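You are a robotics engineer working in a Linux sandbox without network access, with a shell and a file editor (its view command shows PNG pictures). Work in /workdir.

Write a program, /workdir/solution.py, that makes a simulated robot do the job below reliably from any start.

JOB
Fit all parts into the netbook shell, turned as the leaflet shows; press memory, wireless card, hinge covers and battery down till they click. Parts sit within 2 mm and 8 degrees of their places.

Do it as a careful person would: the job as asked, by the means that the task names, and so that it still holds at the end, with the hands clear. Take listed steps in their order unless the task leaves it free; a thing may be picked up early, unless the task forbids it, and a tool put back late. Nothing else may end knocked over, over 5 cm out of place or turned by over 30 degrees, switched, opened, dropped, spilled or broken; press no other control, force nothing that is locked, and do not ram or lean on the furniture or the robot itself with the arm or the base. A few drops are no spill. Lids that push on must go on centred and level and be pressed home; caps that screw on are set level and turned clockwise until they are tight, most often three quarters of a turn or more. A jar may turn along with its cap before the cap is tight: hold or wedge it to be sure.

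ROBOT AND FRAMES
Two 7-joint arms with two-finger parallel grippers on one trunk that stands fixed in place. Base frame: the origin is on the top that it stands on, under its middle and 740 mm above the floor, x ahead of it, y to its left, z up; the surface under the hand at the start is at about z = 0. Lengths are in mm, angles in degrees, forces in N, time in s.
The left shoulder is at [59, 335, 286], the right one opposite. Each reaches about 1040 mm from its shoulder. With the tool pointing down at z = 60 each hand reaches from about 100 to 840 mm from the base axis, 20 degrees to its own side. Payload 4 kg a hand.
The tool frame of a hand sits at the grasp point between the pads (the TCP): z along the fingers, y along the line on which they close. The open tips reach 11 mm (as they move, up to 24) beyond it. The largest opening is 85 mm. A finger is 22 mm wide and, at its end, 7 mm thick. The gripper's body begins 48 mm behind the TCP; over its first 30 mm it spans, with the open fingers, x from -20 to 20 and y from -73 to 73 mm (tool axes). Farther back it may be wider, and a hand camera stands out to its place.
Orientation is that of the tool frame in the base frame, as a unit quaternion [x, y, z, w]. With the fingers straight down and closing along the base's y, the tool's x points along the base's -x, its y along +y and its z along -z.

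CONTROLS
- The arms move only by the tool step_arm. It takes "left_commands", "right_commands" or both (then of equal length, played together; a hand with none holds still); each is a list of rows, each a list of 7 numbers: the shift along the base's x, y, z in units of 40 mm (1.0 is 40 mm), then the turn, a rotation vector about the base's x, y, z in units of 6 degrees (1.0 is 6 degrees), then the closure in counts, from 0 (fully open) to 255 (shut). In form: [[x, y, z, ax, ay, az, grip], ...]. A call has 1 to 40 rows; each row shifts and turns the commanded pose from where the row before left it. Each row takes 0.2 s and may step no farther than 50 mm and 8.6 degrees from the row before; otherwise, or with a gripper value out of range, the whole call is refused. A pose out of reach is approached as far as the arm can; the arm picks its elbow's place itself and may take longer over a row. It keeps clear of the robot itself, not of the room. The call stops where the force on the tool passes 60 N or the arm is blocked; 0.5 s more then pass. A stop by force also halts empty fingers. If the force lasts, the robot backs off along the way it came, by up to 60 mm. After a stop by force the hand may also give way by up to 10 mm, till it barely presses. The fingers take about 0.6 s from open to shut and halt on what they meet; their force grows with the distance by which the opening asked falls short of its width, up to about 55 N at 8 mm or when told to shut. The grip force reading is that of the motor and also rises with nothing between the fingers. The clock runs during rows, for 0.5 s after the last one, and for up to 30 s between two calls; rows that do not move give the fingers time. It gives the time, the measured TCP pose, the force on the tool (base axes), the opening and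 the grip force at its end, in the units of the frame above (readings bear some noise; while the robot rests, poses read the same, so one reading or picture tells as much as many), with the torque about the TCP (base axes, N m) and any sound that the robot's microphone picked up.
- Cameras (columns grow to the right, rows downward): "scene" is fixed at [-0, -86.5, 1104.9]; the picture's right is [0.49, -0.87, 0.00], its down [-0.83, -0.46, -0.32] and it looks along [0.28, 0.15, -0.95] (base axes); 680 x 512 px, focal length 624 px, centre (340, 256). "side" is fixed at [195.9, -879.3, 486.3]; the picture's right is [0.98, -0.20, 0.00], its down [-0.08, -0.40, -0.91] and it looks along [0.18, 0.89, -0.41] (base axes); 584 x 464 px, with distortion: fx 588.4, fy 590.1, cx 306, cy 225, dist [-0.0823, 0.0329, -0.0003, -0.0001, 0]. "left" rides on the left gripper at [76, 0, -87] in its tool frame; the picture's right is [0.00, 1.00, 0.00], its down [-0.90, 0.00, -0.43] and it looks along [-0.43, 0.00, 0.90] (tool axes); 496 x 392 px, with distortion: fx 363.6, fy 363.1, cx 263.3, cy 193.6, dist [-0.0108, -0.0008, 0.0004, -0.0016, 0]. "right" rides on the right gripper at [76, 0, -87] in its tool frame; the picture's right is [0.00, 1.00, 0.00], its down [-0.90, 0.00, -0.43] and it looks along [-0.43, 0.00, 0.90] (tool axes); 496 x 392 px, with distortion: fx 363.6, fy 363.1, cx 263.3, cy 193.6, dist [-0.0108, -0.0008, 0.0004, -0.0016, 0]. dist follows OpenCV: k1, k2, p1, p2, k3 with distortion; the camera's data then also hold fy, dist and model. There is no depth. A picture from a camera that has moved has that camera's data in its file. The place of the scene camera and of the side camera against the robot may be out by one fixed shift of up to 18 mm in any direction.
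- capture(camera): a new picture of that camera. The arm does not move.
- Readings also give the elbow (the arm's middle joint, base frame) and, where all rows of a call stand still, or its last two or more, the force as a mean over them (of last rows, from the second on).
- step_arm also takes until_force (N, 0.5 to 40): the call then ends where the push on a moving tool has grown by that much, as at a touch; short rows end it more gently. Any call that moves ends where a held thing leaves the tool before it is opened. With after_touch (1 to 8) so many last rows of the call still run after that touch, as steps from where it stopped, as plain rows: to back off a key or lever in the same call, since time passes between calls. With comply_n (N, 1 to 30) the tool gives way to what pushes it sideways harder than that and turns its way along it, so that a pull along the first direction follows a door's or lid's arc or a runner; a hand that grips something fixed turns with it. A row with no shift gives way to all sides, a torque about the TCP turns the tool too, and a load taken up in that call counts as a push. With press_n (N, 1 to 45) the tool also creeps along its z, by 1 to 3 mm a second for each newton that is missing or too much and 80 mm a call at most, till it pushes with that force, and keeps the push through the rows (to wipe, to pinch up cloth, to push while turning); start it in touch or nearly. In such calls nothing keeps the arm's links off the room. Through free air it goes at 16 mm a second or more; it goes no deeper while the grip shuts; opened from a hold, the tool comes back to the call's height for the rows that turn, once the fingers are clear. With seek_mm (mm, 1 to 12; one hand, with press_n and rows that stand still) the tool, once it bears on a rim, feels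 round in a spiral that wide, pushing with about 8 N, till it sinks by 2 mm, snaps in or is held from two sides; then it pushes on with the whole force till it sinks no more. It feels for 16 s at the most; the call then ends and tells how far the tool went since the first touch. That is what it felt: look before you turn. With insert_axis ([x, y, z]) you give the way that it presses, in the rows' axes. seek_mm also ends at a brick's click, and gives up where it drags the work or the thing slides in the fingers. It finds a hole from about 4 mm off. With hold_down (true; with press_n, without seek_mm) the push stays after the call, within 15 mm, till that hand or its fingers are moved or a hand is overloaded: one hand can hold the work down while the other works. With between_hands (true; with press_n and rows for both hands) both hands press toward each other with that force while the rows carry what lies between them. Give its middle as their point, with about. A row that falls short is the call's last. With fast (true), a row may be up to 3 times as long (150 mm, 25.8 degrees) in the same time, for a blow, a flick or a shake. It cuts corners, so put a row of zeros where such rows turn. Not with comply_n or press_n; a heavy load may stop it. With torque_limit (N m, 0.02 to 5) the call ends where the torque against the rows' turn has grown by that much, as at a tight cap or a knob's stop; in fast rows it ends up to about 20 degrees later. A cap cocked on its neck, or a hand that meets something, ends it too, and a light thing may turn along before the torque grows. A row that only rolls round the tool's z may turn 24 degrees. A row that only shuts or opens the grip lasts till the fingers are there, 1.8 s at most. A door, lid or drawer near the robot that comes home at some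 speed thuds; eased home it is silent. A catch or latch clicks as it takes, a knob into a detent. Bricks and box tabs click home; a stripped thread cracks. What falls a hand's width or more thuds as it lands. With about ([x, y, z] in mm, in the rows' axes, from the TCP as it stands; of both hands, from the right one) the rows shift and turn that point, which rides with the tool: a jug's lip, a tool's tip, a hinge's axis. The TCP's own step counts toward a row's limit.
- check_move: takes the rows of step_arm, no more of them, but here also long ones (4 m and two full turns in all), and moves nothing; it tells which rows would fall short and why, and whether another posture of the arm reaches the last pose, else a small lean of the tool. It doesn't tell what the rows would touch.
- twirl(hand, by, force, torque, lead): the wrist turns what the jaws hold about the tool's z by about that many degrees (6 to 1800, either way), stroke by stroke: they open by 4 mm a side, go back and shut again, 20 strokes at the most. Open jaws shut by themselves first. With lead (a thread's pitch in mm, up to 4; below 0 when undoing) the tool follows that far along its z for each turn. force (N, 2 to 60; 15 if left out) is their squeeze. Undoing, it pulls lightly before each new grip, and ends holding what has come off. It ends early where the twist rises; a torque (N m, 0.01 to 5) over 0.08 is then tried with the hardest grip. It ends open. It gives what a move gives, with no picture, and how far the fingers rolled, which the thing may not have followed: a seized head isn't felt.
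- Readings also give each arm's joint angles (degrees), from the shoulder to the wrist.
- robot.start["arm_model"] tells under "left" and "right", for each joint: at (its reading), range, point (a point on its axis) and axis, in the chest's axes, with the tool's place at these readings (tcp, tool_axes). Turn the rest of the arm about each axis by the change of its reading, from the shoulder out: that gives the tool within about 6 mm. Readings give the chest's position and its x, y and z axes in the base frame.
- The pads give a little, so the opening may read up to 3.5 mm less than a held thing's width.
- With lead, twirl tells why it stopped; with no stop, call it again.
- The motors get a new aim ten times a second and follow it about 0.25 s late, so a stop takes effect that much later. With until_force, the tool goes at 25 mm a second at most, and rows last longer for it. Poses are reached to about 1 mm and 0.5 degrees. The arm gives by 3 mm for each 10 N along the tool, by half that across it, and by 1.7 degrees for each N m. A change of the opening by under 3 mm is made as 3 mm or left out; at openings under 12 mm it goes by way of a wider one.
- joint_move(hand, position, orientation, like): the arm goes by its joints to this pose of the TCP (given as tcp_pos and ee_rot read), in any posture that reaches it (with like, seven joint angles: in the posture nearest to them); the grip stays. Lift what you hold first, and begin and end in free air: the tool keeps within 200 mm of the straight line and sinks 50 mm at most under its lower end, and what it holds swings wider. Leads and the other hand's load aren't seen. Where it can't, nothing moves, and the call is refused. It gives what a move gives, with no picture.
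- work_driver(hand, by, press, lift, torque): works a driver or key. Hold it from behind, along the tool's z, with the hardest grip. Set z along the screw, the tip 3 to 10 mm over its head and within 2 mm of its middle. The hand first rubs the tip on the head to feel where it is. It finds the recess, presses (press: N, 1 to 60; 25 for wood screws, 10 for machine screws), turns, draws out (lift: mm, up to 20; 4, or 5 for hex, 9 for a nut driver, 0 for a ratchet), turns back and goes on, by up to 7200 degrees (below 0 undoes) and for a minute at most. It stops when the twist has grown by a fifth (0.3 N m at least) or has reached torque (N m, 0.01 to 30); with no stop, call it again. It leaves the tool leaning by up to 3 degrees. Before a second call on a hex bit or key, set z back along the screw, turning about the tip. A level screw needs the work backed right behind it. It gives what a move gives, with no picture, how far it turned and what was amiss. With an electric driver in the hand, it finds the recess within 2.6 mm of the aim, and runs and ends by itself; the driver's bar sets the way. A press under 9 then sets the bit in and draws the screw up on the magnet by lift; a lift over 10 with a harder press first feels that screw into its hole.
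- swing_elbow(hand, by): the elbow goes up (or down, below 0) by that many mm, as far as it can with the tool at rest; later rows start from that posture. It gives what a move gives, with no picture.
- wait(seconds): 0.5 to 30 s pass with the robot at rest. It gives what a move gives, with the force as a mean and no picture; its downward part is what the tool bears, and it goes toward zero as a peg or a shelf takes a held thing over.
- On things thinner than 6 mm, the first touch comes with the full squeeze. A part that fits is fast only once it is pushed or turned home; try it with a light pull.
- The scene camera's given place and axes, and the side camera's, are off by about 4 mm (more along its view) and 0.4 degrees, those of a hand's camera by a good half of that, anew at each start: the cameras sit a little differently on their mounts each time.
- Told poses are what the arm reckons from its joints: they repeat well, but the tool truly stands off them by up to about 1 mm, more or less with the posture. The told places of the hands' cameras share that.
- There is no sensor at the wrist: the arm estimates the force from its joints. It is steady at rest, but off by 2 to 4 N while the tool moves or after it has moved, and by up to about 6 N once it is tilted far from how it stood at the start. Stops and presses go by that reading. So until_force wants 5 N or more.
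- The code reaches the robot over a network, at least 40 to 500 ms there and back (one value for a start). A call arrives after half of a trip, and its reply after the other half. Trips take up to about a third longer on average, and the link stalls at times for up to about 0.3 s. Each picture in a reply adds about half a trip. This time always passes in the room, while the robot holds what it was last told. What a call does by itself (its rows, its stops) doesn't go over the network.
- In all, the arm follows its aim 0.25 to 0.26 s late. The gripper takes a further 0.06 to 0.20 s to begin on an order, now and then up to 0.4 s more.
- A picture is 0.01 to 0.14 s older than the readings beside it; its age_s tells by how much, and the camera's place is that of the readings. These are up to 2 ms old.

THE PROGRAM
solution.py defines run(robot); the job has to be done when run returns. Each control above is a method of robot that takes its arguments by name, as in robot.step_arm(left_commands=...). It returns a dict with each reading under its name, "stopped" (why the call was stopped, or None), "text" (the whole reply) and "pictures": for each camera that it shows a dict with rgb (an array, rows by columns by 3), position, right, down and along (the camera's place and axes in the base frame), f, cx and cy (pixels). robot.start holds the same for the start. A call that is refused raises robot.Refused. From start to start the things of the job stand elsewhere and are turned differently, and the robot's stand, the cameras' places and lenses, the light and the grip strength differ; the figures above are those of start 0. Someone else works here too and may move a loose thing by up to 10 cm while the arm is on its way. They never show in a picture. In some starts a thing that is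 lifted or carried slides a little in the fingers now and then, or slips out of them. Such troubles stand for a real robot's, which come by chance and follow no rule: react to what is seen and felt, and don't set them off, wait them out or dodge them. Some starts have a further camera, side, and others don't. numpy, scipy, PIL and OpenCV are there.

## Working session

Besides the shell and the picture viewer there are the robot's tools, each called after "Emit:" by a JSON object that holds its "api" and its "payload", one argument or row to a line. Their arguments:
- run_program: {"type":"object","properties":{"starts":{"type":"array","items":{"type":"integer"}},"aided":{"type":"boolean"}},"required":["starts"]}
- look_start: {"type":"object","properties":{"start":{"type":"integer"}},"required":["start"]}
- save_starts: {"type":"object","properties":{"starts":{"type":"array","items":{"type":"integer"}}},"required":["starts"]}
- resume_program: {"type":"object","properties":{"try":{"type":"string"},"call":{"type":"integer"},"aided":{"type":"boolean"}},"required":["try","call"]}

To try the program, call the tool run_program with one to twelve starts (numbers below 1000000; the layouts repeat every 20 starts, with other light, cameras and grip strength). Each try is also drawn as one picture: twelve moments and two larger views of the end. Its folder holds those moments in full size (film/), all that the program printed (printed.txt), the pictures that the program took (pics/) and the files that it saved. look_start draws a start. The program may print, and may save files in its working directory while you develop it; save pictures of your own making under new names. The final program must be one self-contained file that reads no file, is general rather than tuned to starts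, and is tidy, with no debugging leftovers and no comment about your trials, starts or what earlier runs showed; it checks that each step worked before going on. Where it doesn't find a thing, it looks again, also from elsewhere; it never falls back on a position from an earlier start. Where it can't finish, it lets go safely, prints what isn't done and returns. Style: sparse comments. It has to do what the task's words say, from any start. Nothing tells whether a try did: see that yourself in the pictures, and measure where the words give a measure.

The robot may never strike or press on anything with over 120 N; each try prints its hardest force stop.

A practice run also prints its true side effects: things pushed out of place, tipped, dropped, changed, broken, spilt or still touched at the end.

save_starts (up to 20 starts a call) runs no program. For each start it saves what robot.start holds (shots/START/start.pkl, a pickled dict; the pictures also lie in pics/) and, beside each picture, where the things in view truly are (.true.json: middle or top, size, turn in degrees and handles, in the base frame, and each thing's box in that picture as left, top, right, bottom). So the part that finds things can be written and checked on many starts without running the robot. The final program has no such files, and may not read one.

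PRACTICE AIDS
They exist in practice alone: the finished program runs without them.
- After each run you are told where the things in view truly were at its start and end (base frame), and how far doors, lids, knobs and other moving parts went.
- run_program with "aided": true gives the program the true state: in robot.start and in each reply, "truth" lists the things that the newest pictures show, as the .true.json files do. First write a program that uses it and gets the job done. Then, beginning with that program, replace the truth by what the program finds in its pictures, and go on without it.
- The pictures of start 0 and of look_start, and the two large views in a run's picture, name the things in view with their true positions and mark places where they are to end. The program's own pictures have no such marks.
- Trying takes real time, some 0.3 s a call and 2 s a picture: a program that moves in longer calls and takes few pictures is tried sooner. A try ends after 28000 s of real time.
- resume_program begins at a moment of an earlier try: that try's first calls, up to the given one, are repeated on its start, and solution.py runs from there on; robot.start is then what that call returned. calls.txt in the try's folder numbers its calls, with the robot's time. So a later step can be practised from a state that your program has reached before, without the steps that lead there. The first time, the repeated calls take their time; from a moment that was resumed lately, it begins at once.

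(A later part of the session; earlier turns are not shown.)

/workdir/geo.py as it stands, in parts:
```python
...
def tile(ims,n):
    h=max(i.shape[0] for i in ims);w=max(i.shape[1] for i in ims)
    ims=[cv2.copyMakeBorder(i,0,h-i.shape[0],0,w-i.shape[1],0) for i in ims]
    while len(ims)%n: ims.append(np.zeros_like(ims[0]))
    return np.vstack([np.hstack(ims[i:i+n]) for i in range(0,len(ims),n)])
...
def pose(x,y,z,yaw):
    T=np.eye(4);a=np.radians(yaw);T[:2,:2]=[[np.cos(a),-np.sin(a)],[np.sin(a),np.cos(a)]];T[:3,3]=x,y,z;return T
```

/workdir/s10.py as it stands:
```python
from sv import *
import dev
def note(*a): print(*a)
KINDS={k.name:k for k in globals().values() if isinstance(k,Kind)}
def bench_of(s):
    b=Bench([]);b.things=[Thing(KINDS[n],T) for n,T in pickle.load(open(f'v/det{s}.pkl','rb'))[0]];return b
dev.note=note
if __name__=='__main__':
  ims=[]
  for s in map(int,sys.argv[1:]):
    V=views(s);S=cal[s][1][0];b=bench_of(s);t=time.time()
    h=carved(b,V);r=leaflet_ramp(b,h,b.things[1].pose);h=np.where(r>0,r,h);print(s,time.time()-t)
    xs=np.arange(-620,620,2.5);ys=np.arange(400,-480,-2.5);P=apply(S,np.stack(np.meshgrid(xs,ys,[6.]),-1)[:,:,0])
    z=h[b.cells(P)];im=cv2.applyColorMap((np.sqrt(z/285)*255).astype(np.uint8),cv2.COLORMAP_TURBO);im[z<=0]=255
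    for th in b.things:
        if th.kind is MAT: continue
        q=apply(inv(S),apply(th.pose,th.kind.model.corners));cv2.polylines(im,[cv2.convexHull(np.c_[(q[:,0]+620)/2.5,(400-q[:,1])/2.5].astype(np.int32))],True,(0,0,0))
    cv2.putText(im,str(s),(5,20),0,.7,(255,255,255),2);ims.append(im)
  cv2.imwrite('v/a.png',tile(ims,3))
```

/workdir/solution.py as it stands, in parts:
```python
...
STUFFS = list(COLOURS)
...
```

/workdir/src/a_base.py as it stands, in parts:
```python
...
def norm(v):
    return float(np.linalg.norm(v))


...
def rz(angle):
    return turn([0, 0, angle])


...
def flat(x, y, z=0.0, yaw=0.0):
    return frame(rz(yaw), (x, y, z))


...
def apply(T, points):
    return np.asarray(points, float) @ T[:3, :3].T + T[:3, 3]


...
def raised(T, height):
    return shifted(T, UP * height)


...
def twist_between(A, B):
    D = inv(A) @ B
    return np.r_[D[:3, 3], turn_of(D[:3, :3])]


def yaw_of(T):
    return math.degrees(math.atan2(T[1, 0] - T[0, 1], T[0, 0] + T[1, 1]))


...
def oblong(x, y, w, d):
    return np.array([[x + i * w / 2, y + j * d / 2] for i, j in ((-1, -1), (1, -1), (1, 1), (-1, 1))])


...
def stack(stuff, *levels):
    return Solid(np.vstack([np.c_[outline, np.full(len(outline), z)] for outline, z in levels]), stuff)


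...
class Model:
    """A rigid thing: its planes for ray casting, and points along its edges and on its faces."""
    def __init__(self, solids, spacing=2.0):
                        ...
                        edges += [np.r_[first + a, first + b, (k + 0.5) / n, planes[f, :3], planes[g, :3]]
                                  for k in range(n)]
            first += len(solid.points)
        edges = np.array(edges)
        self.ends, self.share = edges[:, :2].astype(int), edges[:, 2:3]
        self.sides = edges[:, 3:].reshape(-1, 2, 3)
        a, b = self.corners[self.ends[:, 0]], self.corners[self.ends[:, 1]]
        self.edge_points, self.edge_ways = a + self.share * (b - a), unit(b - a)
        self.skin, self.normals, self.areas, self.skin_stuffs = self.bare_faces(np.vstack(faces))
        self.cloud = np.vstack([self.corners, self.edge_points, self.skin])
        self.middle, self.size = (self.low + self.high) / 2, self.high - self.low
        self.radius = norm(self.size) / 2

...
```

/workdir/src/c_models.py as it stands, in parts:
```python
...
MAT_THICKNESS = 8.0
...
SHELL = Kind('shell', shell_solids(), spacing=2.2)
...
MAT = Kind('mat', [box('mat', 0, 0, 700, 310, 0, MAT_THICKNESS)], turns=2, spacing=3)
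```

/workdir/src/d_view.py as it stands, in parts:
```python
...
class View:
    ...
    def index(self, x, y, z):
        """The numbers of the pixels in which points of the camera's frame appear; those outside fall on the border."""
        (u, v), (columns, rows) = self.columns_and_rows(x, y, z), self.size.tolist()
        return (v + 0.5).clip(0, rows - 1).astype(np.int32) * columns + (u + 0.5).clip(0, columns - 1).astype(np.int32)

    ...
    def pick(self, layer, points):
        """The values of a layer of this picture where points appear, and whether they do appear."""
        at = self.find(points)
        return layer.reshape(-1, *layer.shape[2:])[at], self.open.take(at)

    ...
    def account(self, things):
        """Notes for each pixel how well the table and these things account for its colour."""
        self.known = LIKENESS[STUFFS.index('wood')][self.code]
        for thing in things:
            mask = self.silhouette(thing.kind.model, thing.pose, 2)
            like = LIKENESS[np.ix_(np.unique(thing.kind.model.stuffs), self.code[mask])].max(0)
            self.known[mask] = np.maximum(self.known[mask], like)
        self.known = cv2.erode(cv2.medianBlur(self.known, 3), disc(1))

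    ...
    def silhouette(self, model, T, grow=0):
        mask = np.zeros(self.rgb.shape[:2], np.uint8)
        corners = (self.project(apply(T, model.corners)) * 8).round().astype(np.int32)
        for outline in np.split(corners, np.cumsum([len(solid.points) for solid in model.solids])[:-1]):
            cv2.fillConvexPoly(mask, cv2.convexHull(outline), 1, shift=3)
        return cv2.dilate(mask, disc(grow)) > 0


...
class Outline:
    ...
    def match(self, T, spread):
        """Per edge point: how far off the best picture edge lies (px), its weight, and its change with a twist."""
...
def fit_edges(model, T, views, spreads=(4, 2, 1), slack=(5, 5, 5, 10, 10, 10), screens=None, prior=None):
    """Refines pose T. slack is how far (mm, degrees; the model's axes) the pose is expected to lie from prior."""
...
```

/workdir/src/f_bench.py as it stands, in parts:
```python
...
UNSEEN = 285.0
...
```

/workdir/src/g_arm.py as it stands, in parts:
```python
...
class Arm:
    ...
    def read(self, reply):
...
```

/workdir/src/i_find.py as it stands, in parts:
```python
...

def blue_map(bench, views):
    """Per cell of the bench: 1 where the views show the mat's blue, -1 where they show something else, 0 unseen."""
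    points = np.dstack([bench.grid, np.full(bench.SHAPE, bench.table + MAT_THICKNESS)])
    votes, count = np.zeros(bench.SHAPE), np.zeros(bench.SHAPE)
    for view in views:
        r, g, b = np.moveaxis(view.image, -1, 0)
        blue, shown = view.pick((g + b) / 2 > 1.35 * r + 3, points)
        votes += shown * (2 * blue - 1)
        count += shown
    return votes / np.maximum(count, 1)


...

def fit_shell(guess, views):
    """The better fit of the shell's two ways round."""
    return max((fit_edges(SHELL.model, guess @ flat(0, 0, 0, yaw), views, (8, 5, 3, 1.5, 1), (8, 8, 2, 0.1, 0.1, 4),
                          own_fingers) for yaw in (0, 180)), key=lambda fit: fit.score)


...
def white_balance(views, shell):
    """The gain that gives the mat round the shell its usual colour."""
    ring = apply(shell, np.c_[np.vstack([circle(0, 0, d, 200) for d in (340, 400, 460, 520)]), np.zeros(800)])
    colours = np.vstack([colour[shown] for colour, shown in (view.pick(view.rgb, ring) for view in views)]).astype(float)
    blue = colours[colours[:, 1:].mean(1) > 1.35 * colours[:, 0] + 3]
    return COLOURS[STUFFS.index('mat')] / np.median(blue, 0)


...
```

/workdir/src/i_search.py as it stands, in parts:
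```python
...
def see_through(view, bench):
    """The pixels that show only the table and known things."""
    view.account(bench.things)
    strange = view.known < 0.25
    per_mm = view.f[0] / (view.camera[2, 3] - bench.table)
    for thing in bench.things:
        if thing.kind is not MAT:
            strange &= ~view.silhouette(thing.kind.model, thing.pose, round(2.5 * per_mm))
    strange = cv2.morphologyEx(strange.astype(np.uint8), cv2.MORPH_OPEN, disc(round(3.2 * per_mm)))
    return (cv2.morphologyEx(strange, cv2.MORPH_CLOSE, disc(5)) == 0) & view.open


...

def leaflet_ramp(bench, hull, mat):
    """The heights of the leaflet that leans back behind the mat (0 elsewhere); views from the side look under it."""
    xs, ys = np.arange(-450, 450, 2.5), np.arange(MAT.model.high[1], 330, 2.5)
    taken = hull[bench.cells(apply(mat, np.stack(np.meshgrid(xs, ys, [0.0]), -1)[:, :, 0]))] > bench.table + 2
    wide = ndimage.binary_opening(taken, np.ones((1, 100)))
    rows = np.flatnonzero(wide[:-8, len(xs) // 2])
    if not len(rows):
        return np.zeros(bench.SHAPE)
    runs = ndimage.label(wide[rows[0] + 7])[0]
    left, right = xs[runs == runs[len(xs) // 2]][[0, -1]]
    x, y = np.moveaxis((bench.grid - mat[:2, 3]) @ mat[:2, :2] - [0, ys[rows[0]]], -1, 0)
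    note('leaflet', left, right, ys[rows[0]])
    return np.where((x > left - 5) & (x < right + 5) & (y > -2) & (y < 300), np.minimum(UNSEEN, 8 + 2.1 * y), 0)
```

View /workdir/v/a.png

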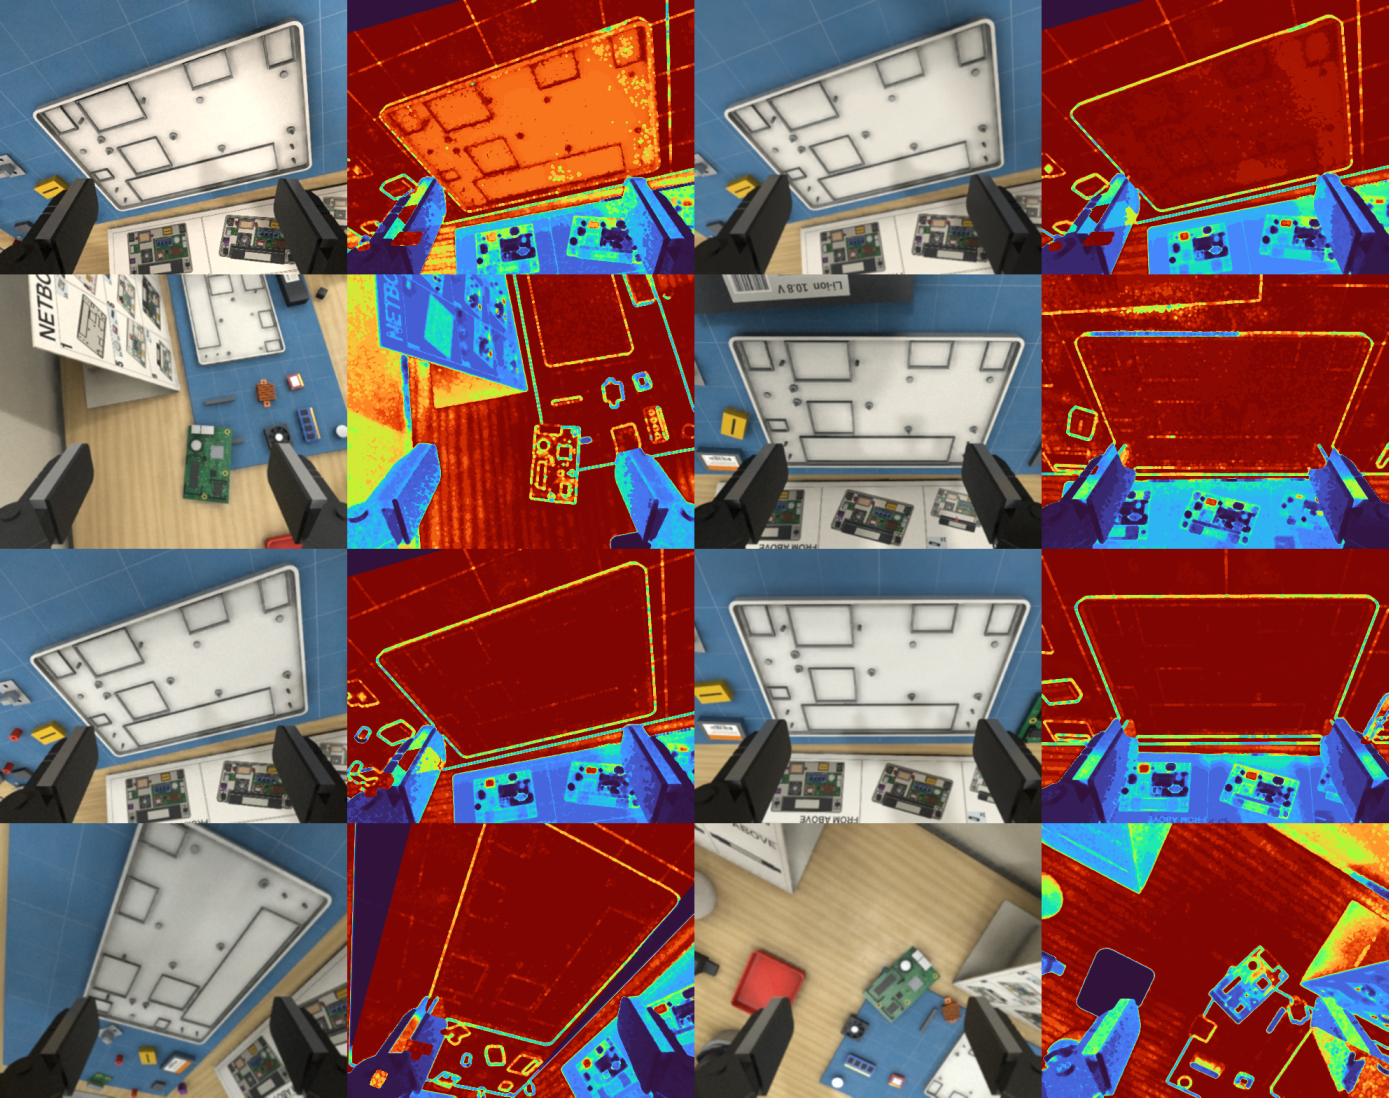

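```bash
cd /workdir && export OMP_NUM_THREADS=1 OPENBLAS_NUM_THREADS=1; python3 - <<'EOF'
p='/workdir/src/a_base.py';s=open(p).read()
s=s.replace("""        self.skin, self.normals,""","""        owners = np.repeat(np.arange(len(solids)), [len(s.points) for s in solids])[self.ends[::8, 0]]
        self.wires = [np.vstack([s.points, self.edge_points[::8][owners == k]]) for k, s in enumerate(solids)]
        self.skin, self.normals,""");open(p,'w').write(s)
p='/workdir/src/d_view.py';s=open(p).read()
s=s.replace("""apply(T, model.corners)) * 8)""","""apply(T, np.vstack(model.wires))) * 8)""").replace("np.cumsum([len(solid.points) for solid in model.solids])","np.cumsum([len(wire) for wire in model.wires])")
s=s.replace("""        self.known = LIKENESS[STUFFS.index('wood')][self.code]
        for thing in things:
""","""        self.known = np.maximum(*(LIKENESS[STUFFS.index(stuff)][self.code] for stuff in ('wood', 'mat')))
        for thing in (thing for thing in things if thing.kind is not MAT):
""")
open(p,'w').write(s)
p='/workdir/src/i_search.py';s=open(p).read()
s=s.replace("strange = view.known < 0.25","strange = view.known < 0.72")
open(p,'w').write(s)
EOF
python3 s10.py 0 1 7 12 14 15 17 18 13
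```

```text
leaflet -197.5 220.0 210.0
0 1.9354808330535889
leaflet -450.0 447.5 195.0
1 2.3795812129974365
leaflet -450.0 447.5 205.0
7 2.482537031173706
leaflet -450.0 447.5 195.0
12 2.1428234577178955
leaflet -450.0 447.5 195.0
14 2.1081440448760986
leaflet -450.0 447.5 182.5
15 2.102247714996338
leaflet -450.0 447.5 190.0
17 2.2530124187469482
leaflet -262.5 105.0 195.0
18 2.324286699295044
leaflet -450.0 447.5 192.5
13 2.246551036834717
```

View /workdir/v/a.png

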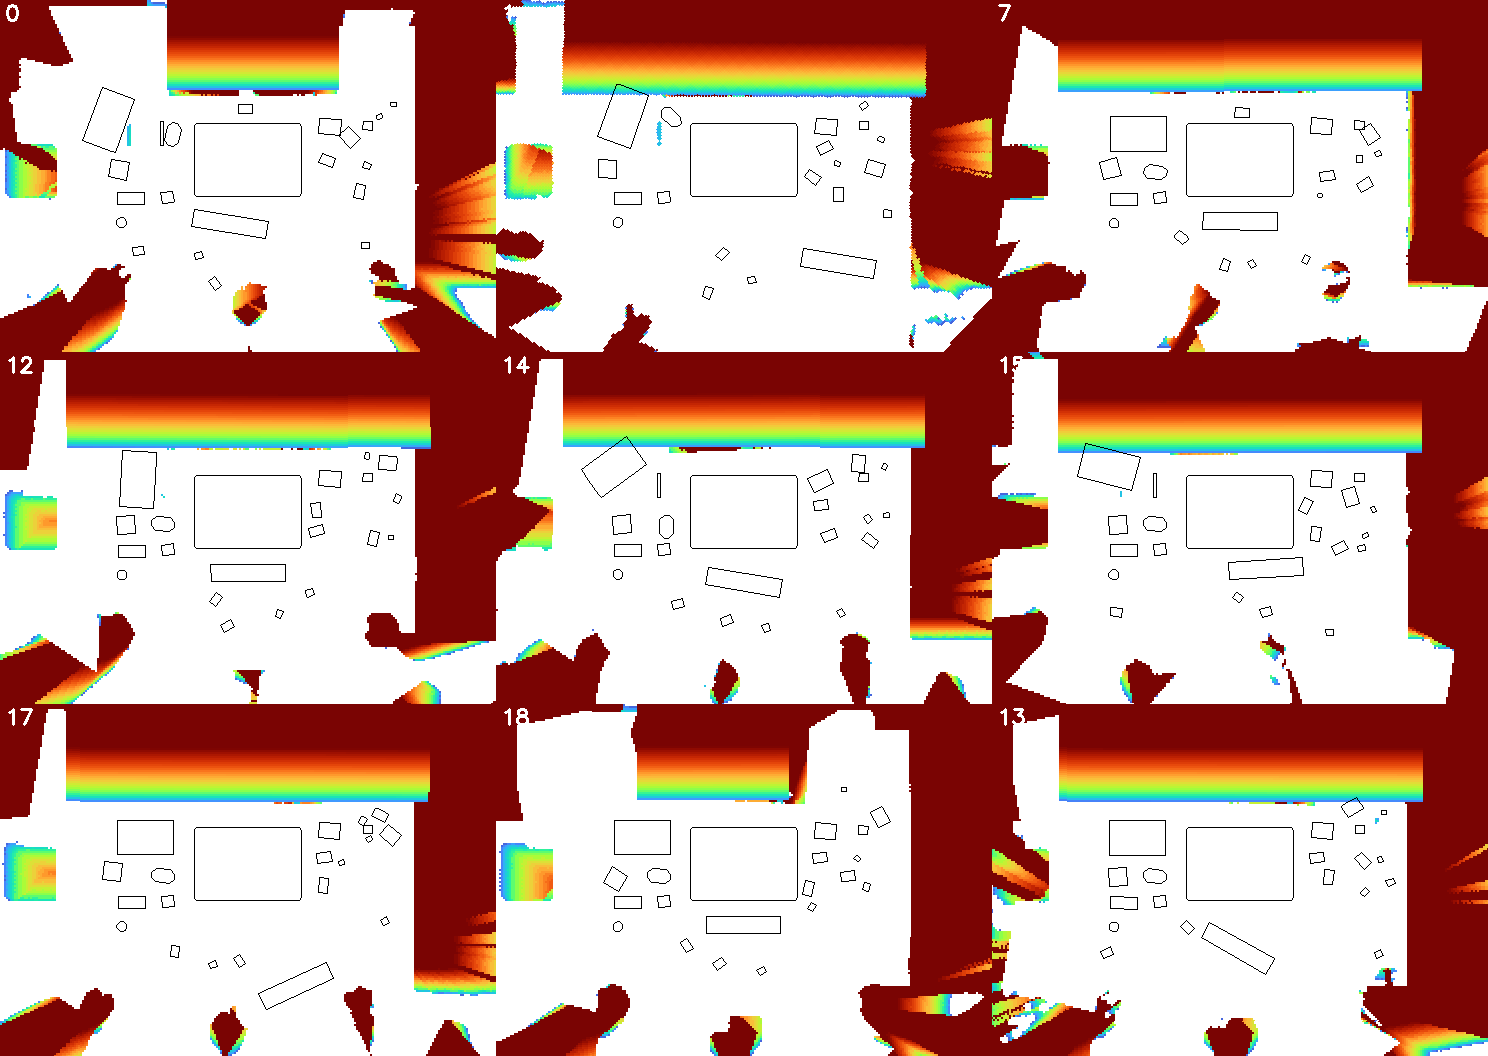

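```bash
cd /workdir && export OMP_NUM_THREADS=1 OPENBLAS_NUM_THREADS=1; python3 - <<'EOF'
p='/workdir/src/i_search.py';s=open(p).read()
s=s[:s.index("def leaflet_ramp")]+'''def leaflet_ramp(bench, views, shell):
    """The heights of the leaflet that leans back behind the shell, or 0; views from the side would look under it."""
    def foot(x, y):
        return (np.abs(x) < 210) & (y > 0) & (y < 30), (np.abs(x) < 245) & (y > -25) & (y < 30) & ((y < 0) | (np.abs(x) > 220))

    strange = mosaic(bench, views, 0.0, lambda view: 1.0 - 2.0 * see_through(view, bench))
    strange[np.linalg.norm(bench.grid - apply(shell, [0, 200, 0])[:2], axis=-1) > 400] = 0
    score, guess = best_match(bench, strange, foot, yaw_of(shell) + np.arange(-16, 17, 2))
    if score < 1.0:
        return np.zeros(bench.SHAPE)
    fit = fit_edges(LEAFLET, guess, views, (8, 4, 2), (8, 8, 0.1, 1, 0.1, 3), own_fingers)
    note('leaflet', score, fit.score, twist_between(shell, guess)[[0, 1, 5]], twist_between(shell, fit.pose))
    x, y = np.moveaxis((bench.grid - fit.pose[:2, 3]) @ fit.pose[:2, :2], -1, 0)
    return np.where((np.abs(x) < LEAFLET.high[0] + 5) & (y > -6) & (y < 300), np.clip(8 + 2.1 * y, 5, UNSEEN), 0)
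'''
open(p,'w').write(s)
p='/workdir/src/c_models.py';s=open(p).read()
s+='''LEAFLET = Model([stack('label', (oblong(0, 1, 423, 2), 0), (oblong(0, 138, 423, 2), 275))], 6)
'''
open(p,'w').write(s)
p='/workdir/src/i_find.py';s=open(p).read()
old=s[s.index("def blue_map"):s.index("def fit_shell")]
new='''def mosaic(bench, views, height, layer_of):
    """Per cell of the bench: the mean of what the views show there at this height, or 0."""
    points = np.dstack([bench.grid, np.full(bench.SHAPE, bench.table + height)])
    total, count = np.zeros(bench.SHAPE), np.zeros(bench.SHAPE)
    for view in views:
        values, shown = view.pick(layer_of(view), points)
        total += shown * values
        count += shown
    return total / np.maximum(count, 1)


def bluish(rgb):
    return rgb[..., 1:].mean(-1) > 1.35 * rgb[..., 0] + 3


def blue_map(bench, views):
    return mosaic(bench, views, MAT_THICKNESS, lambda view: 2.0 * bluish(view.image) - 1)


def best_match(bench, values, pattern, yaws):
    """Where values are 1 on a pattern's first area and -1 on its second; a score of 2 is a perfect match."""
    half = round(260 / bench.CELL)
    spots = bench.CELL * (np.moveaxis(np.indices((2 * half + 1,) * 2), 0, -1) - half)
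    best = -math.inf, None
    for yaw in yaws:
        high, low = pattern(*np.moveaxis(spots @ rz(yaw)[:2, :2], -1, 0))
        score = cv2.filter2D(values.astype(np.float32), -1, high / high.sum() - low / low.sum(), borderType=cv2.BORDER_CONSTANT)
        ij = np.unravel_index(score.argmax(), score.shape)
        if score[ij] > best[0]:
            best = score[ij], flat(*bench.grid[ij], bench.table, yaw)
    return best


def guess_shell(bench, views):
    """Where a gap in the blue is most like the shell's outline."""
    def outline(x, y):
        beyond = np.maximum(np.abs(x) - SHELL.model.high[0], np.abs(y) - SHELL.model.high[1])
        return (beyond > 3) & (beyond < 25), beyond < -3

    return raised(best_match(bench, blue_map(bench, views), outline, range(-180, 0, 5))[1], MAT_THICKNESS)


'''
s=s.replace(old,new).replace("    blue = colours[colours[:, 1:].mean(1) > 1.35 * colours[:, 0] + 3]\n","").replace("np.median(blue, 0)","np.median(colours[bluish(colours)], 0)")
open(p,'w').write(s)
p='/workdir/s10.py';s=open(p).read()
s=s.replace("leaflet_ramp(b,h,b.things[1].pose)","leaflet_ramp(b,V,S)").replace("print(s,time.time()-t)","").replace("tile(ims,3))","cv2.resize(tile(ims,5),None,fx=.62,fy=.62,interpolation=cv2.INTER_AREA))");open(p,'w').write(s)
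EOF
python3 s10.py $(seq 0 19)
```

```text
leaflet 1.8468276 0.4905680045703856 [ 12.78 159.47  -0.  ] [ 11.54 160.83  -7.99  -1.47  -0.08   0.6 ]
leaflet 1.8916491 0.5089551481266518 [  6.26 157.84  -0.  ] [  1.79 157.97  -7.6   -2.48  -0.04   0.06]
leaflet 1.8328542 0.46121222325256755 [ 77.01 164.52  -2.  ] [ 76.92 167.11  -8.    -0.15   0.03  -2.26]
leaflet 1.8170322 0.4766243600620271 [ -2.62 160.37   0.  ] [  2.37 158.66  -6.9   -0.21  -0.1   -1.16]
leaflet 1.8639424 0.4991753696662022 [ 21.87 164.54   2.  ] [ 22.21 166.4   -7.85  -0.02  -0.05   2.15]
leaflet 1.8317297 0.5603144136303337 [ 62.86 155.36  -4.  ] [ 65.85 154.41  -7.54   0.04   0.03  -2.88]
leaflet 1.7867583 0.45184325741919135 [ 21.73 174.23  -2.  ] [ 27.06 172.89  -8.15   0.34  -0.06  -0.81]
leaflet 1.8316838 0.4878962965263202 [-18.42 165.04  -0.  ] [-18.37 167.68  -7.83  -0.58   0.05  -0.59]
leaflet 1.8096837 0.48081788399613185 [ -2.97 159.43  -0.  ] [  0.59 157.98  -8.14  -1.47  -0.11   0.16]
leaflet 1.8481003 0.5218517914964961 [-17.95 154.72  -2.  ] [-14.24 152.82  -8.02  -1.58   0.09  -1.85]
leaflet 1.8610599 0.5615922870893822 [ 17.49 154.8   -2.  ] [ 22.3  155.28  -8.11  -0.2    0.11  -1.61]
leaflet 1.7843566 0.4640055437978015 [ 18.46 154.59  -2.  ] [ 18.75 157.82  -7.79  -0.17   0.06  -1.36]
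leaflet 1.8000238 0.5079364420761486 [ -2.37 159.48  -0.  ] [  0.15 157.42  -7.1   -0.75   0.03   0.11]
leaflet 1.8270956 0.5406852646307126 [-27.14 154.75  -2.  ] [-22.72 152.96  -6.93  -1.74   0.01  -1.83]
leaflet 1.8598975 0.5326306019320101 [ 23.12 155.49   4.  ] [ 19.32 155.33  -8.1   -1.23  -0.02   3.35]
leaflet 1.8051187 0.4495323244107122 [ 31.64 145.41  -0.  ] [ 30.33 144.3   -7.62   0.08   0.03   1.03]
leaflet 1.7951466 0.4991598860706119 [  7.77 144.31  -0.  ] [  5.31 143.52  -7.28  -1.24   0.01  -0.12]
leaflet 1.8714713 0.48367751128162606 [-23.03 154.71  -2.  ] [-24.19 155.5   -7.83  -1.59  -0.02  -2.08]
leaflet 1.8205801 0.4993196422234933 [-57.01 159.55  -2.  ] [-58.52 158.74  -7.82  -1.77  -0.17  -2.83]
leaflet 1.7860512 0.45931282405548424 [-58.87 150.03   2.  ] [-63.57 147.92  -7.69  -1.52   0.03   1.6 ]
```

View /workdir/v/a.png

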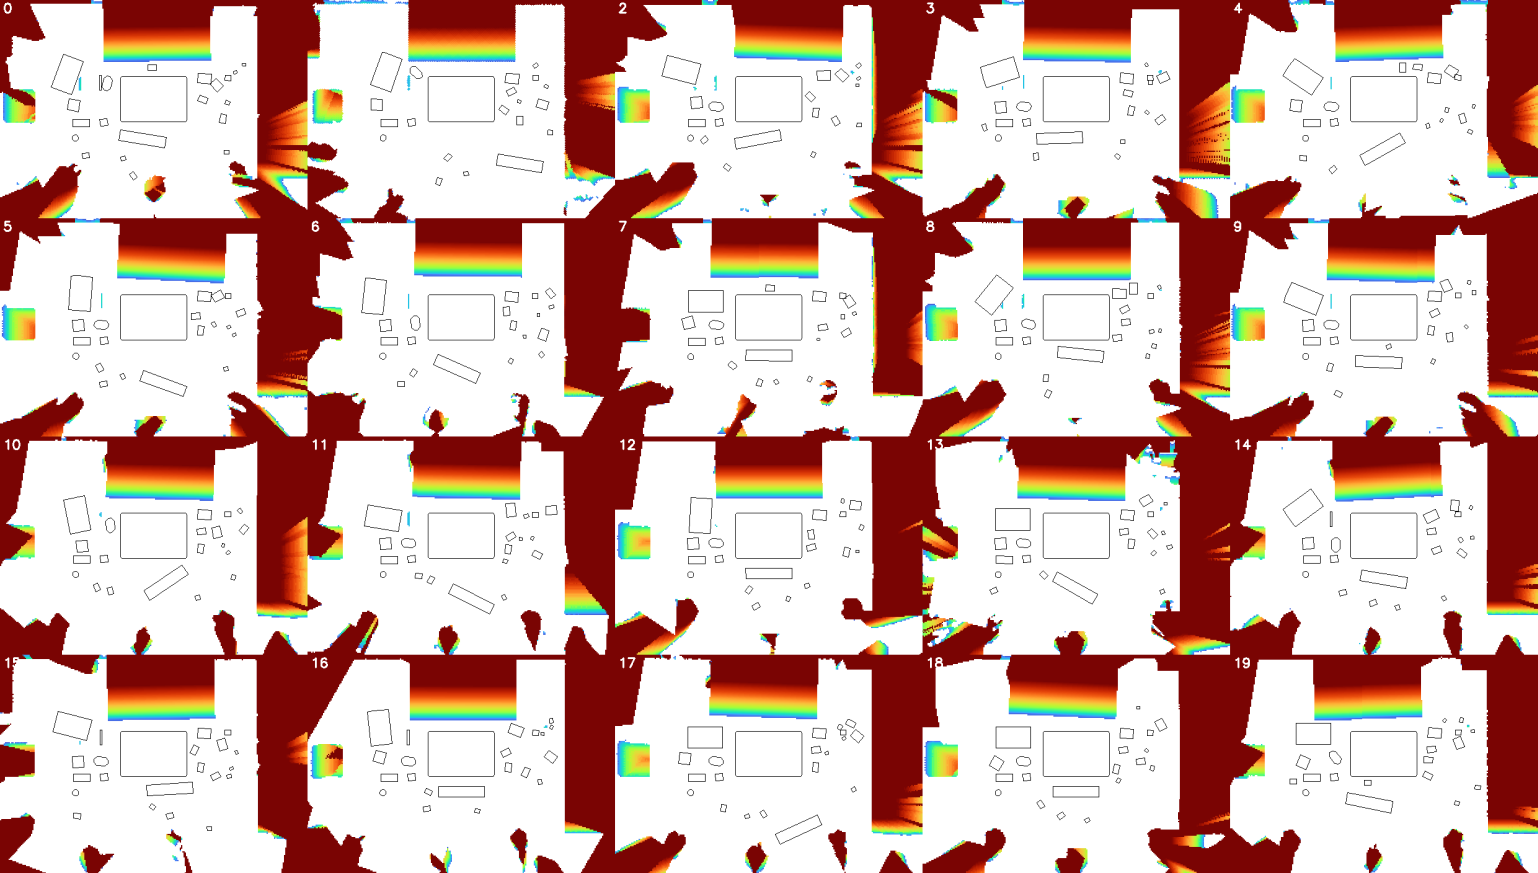

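```bash
cd /workdir && wc src/*.py && cat mk.sh spy.py
```

```text
  218   976  7906 src/a_base.py
   45   363  2496 src/b_stuff.py
  202  1701 11027 src/c_models.py
  198  1277 10585 src/d_view.py
  119   654  5512 src/f_bench.py
  276  1624 12890 src/g_arm.py
  214  1375 11154 src/h_plan.py
   94   590  4665 src/i_find.py
  211  1423 11553 src/i_search.py
  242  1138 11241 src/j_job.py
 1819 11121 89029 total
#!/bin/bash
cd /workdir; cat src/*.py spy.py ${1:-body.py} > solution.py; python3 -m py_compile solution.py

import pickle, time
class Spy:
    """dev only: logs calls and keeps pictures"""
    def __init__(s, robot):
        s.r = robot; s.start = robot.start; s.Refused = robot.Refused; s.shots = []; s.n = 0; s.tag = ''; s.last = robot.start
        s.log = open('log.txt', 'w'); s.t0 = time.time()
    def note(s, *a):
        with np.printoptions(precision=2, suppress=True, linewidth=250): print(*a, file=s.log, flush=True)
    def save(s): pickle.dump(s.shots, open('shots.pkl', 'wb'))
    def __getattr__(s, name):
        def call(**kw):
            s.n += 1
            try: r = getattr(s.r, name)(**kw)
            except s.Refused as e:
                s.note('  #%d %s REFUSED %s' % (s.n, name, e)); raise
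            if name == 'capture':
                h = kw['camera']; c = dict(r['pictures'][h]); c['jpg'] = None
                c.update(tag=s.tag, hand=h, n=s.n, truth=r.get('truth'), width=s.last.get(h + '_grip_width'))
                s.shots.append(c); s.note('  #%d pic %d %s %s' % (s.n, len(s.shots) - 1, h, s.tag))
            elif name == 'check_move': s.note('  #%d check' % s.n, r['text'].replace('\n', ' | ')[:400])
            else:
                s.last = r; h = kw.get('hand') or ('left' if 'left_commands' in kw else 'right')
                extra = [l for l in r['text'].split('\n') if not l.startswith(('left_', 'right_', 'chest', 't:', 'left joints', 'right joints'))]
                rows = kw.get(h + '_commands', [])
                s.note('  #%d t%.0f %s %s' % (s.n, r['t'], name[:4], h[0]), len(rows), 'g%s' % (rows[-1][6] if rows else ''), r[h + '_tcp_pos'], 'F', r[h + '_force'], 'w', r[h + '_grip_width'], r[h + '_finger_force'],
                       'q', [round(q) for q in r[h + '_joint angles']], {k: v for k, v in kw.items() if 'commands' not in k} or '', extra or '')
            return r
        return call
SPY = None
def note(*a):
    if SPY is None: return
    a = list(a)
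    if len(a) == 3 and isinstance(a[1], Fit): a = [a[0], 's%.2f n%d' % (a[1].score, a[1].count), twist_between(a[2], a[1].pose)]
    SPY.note(*a)
def tag(t):
    if SPY: SPY.tag = t
```

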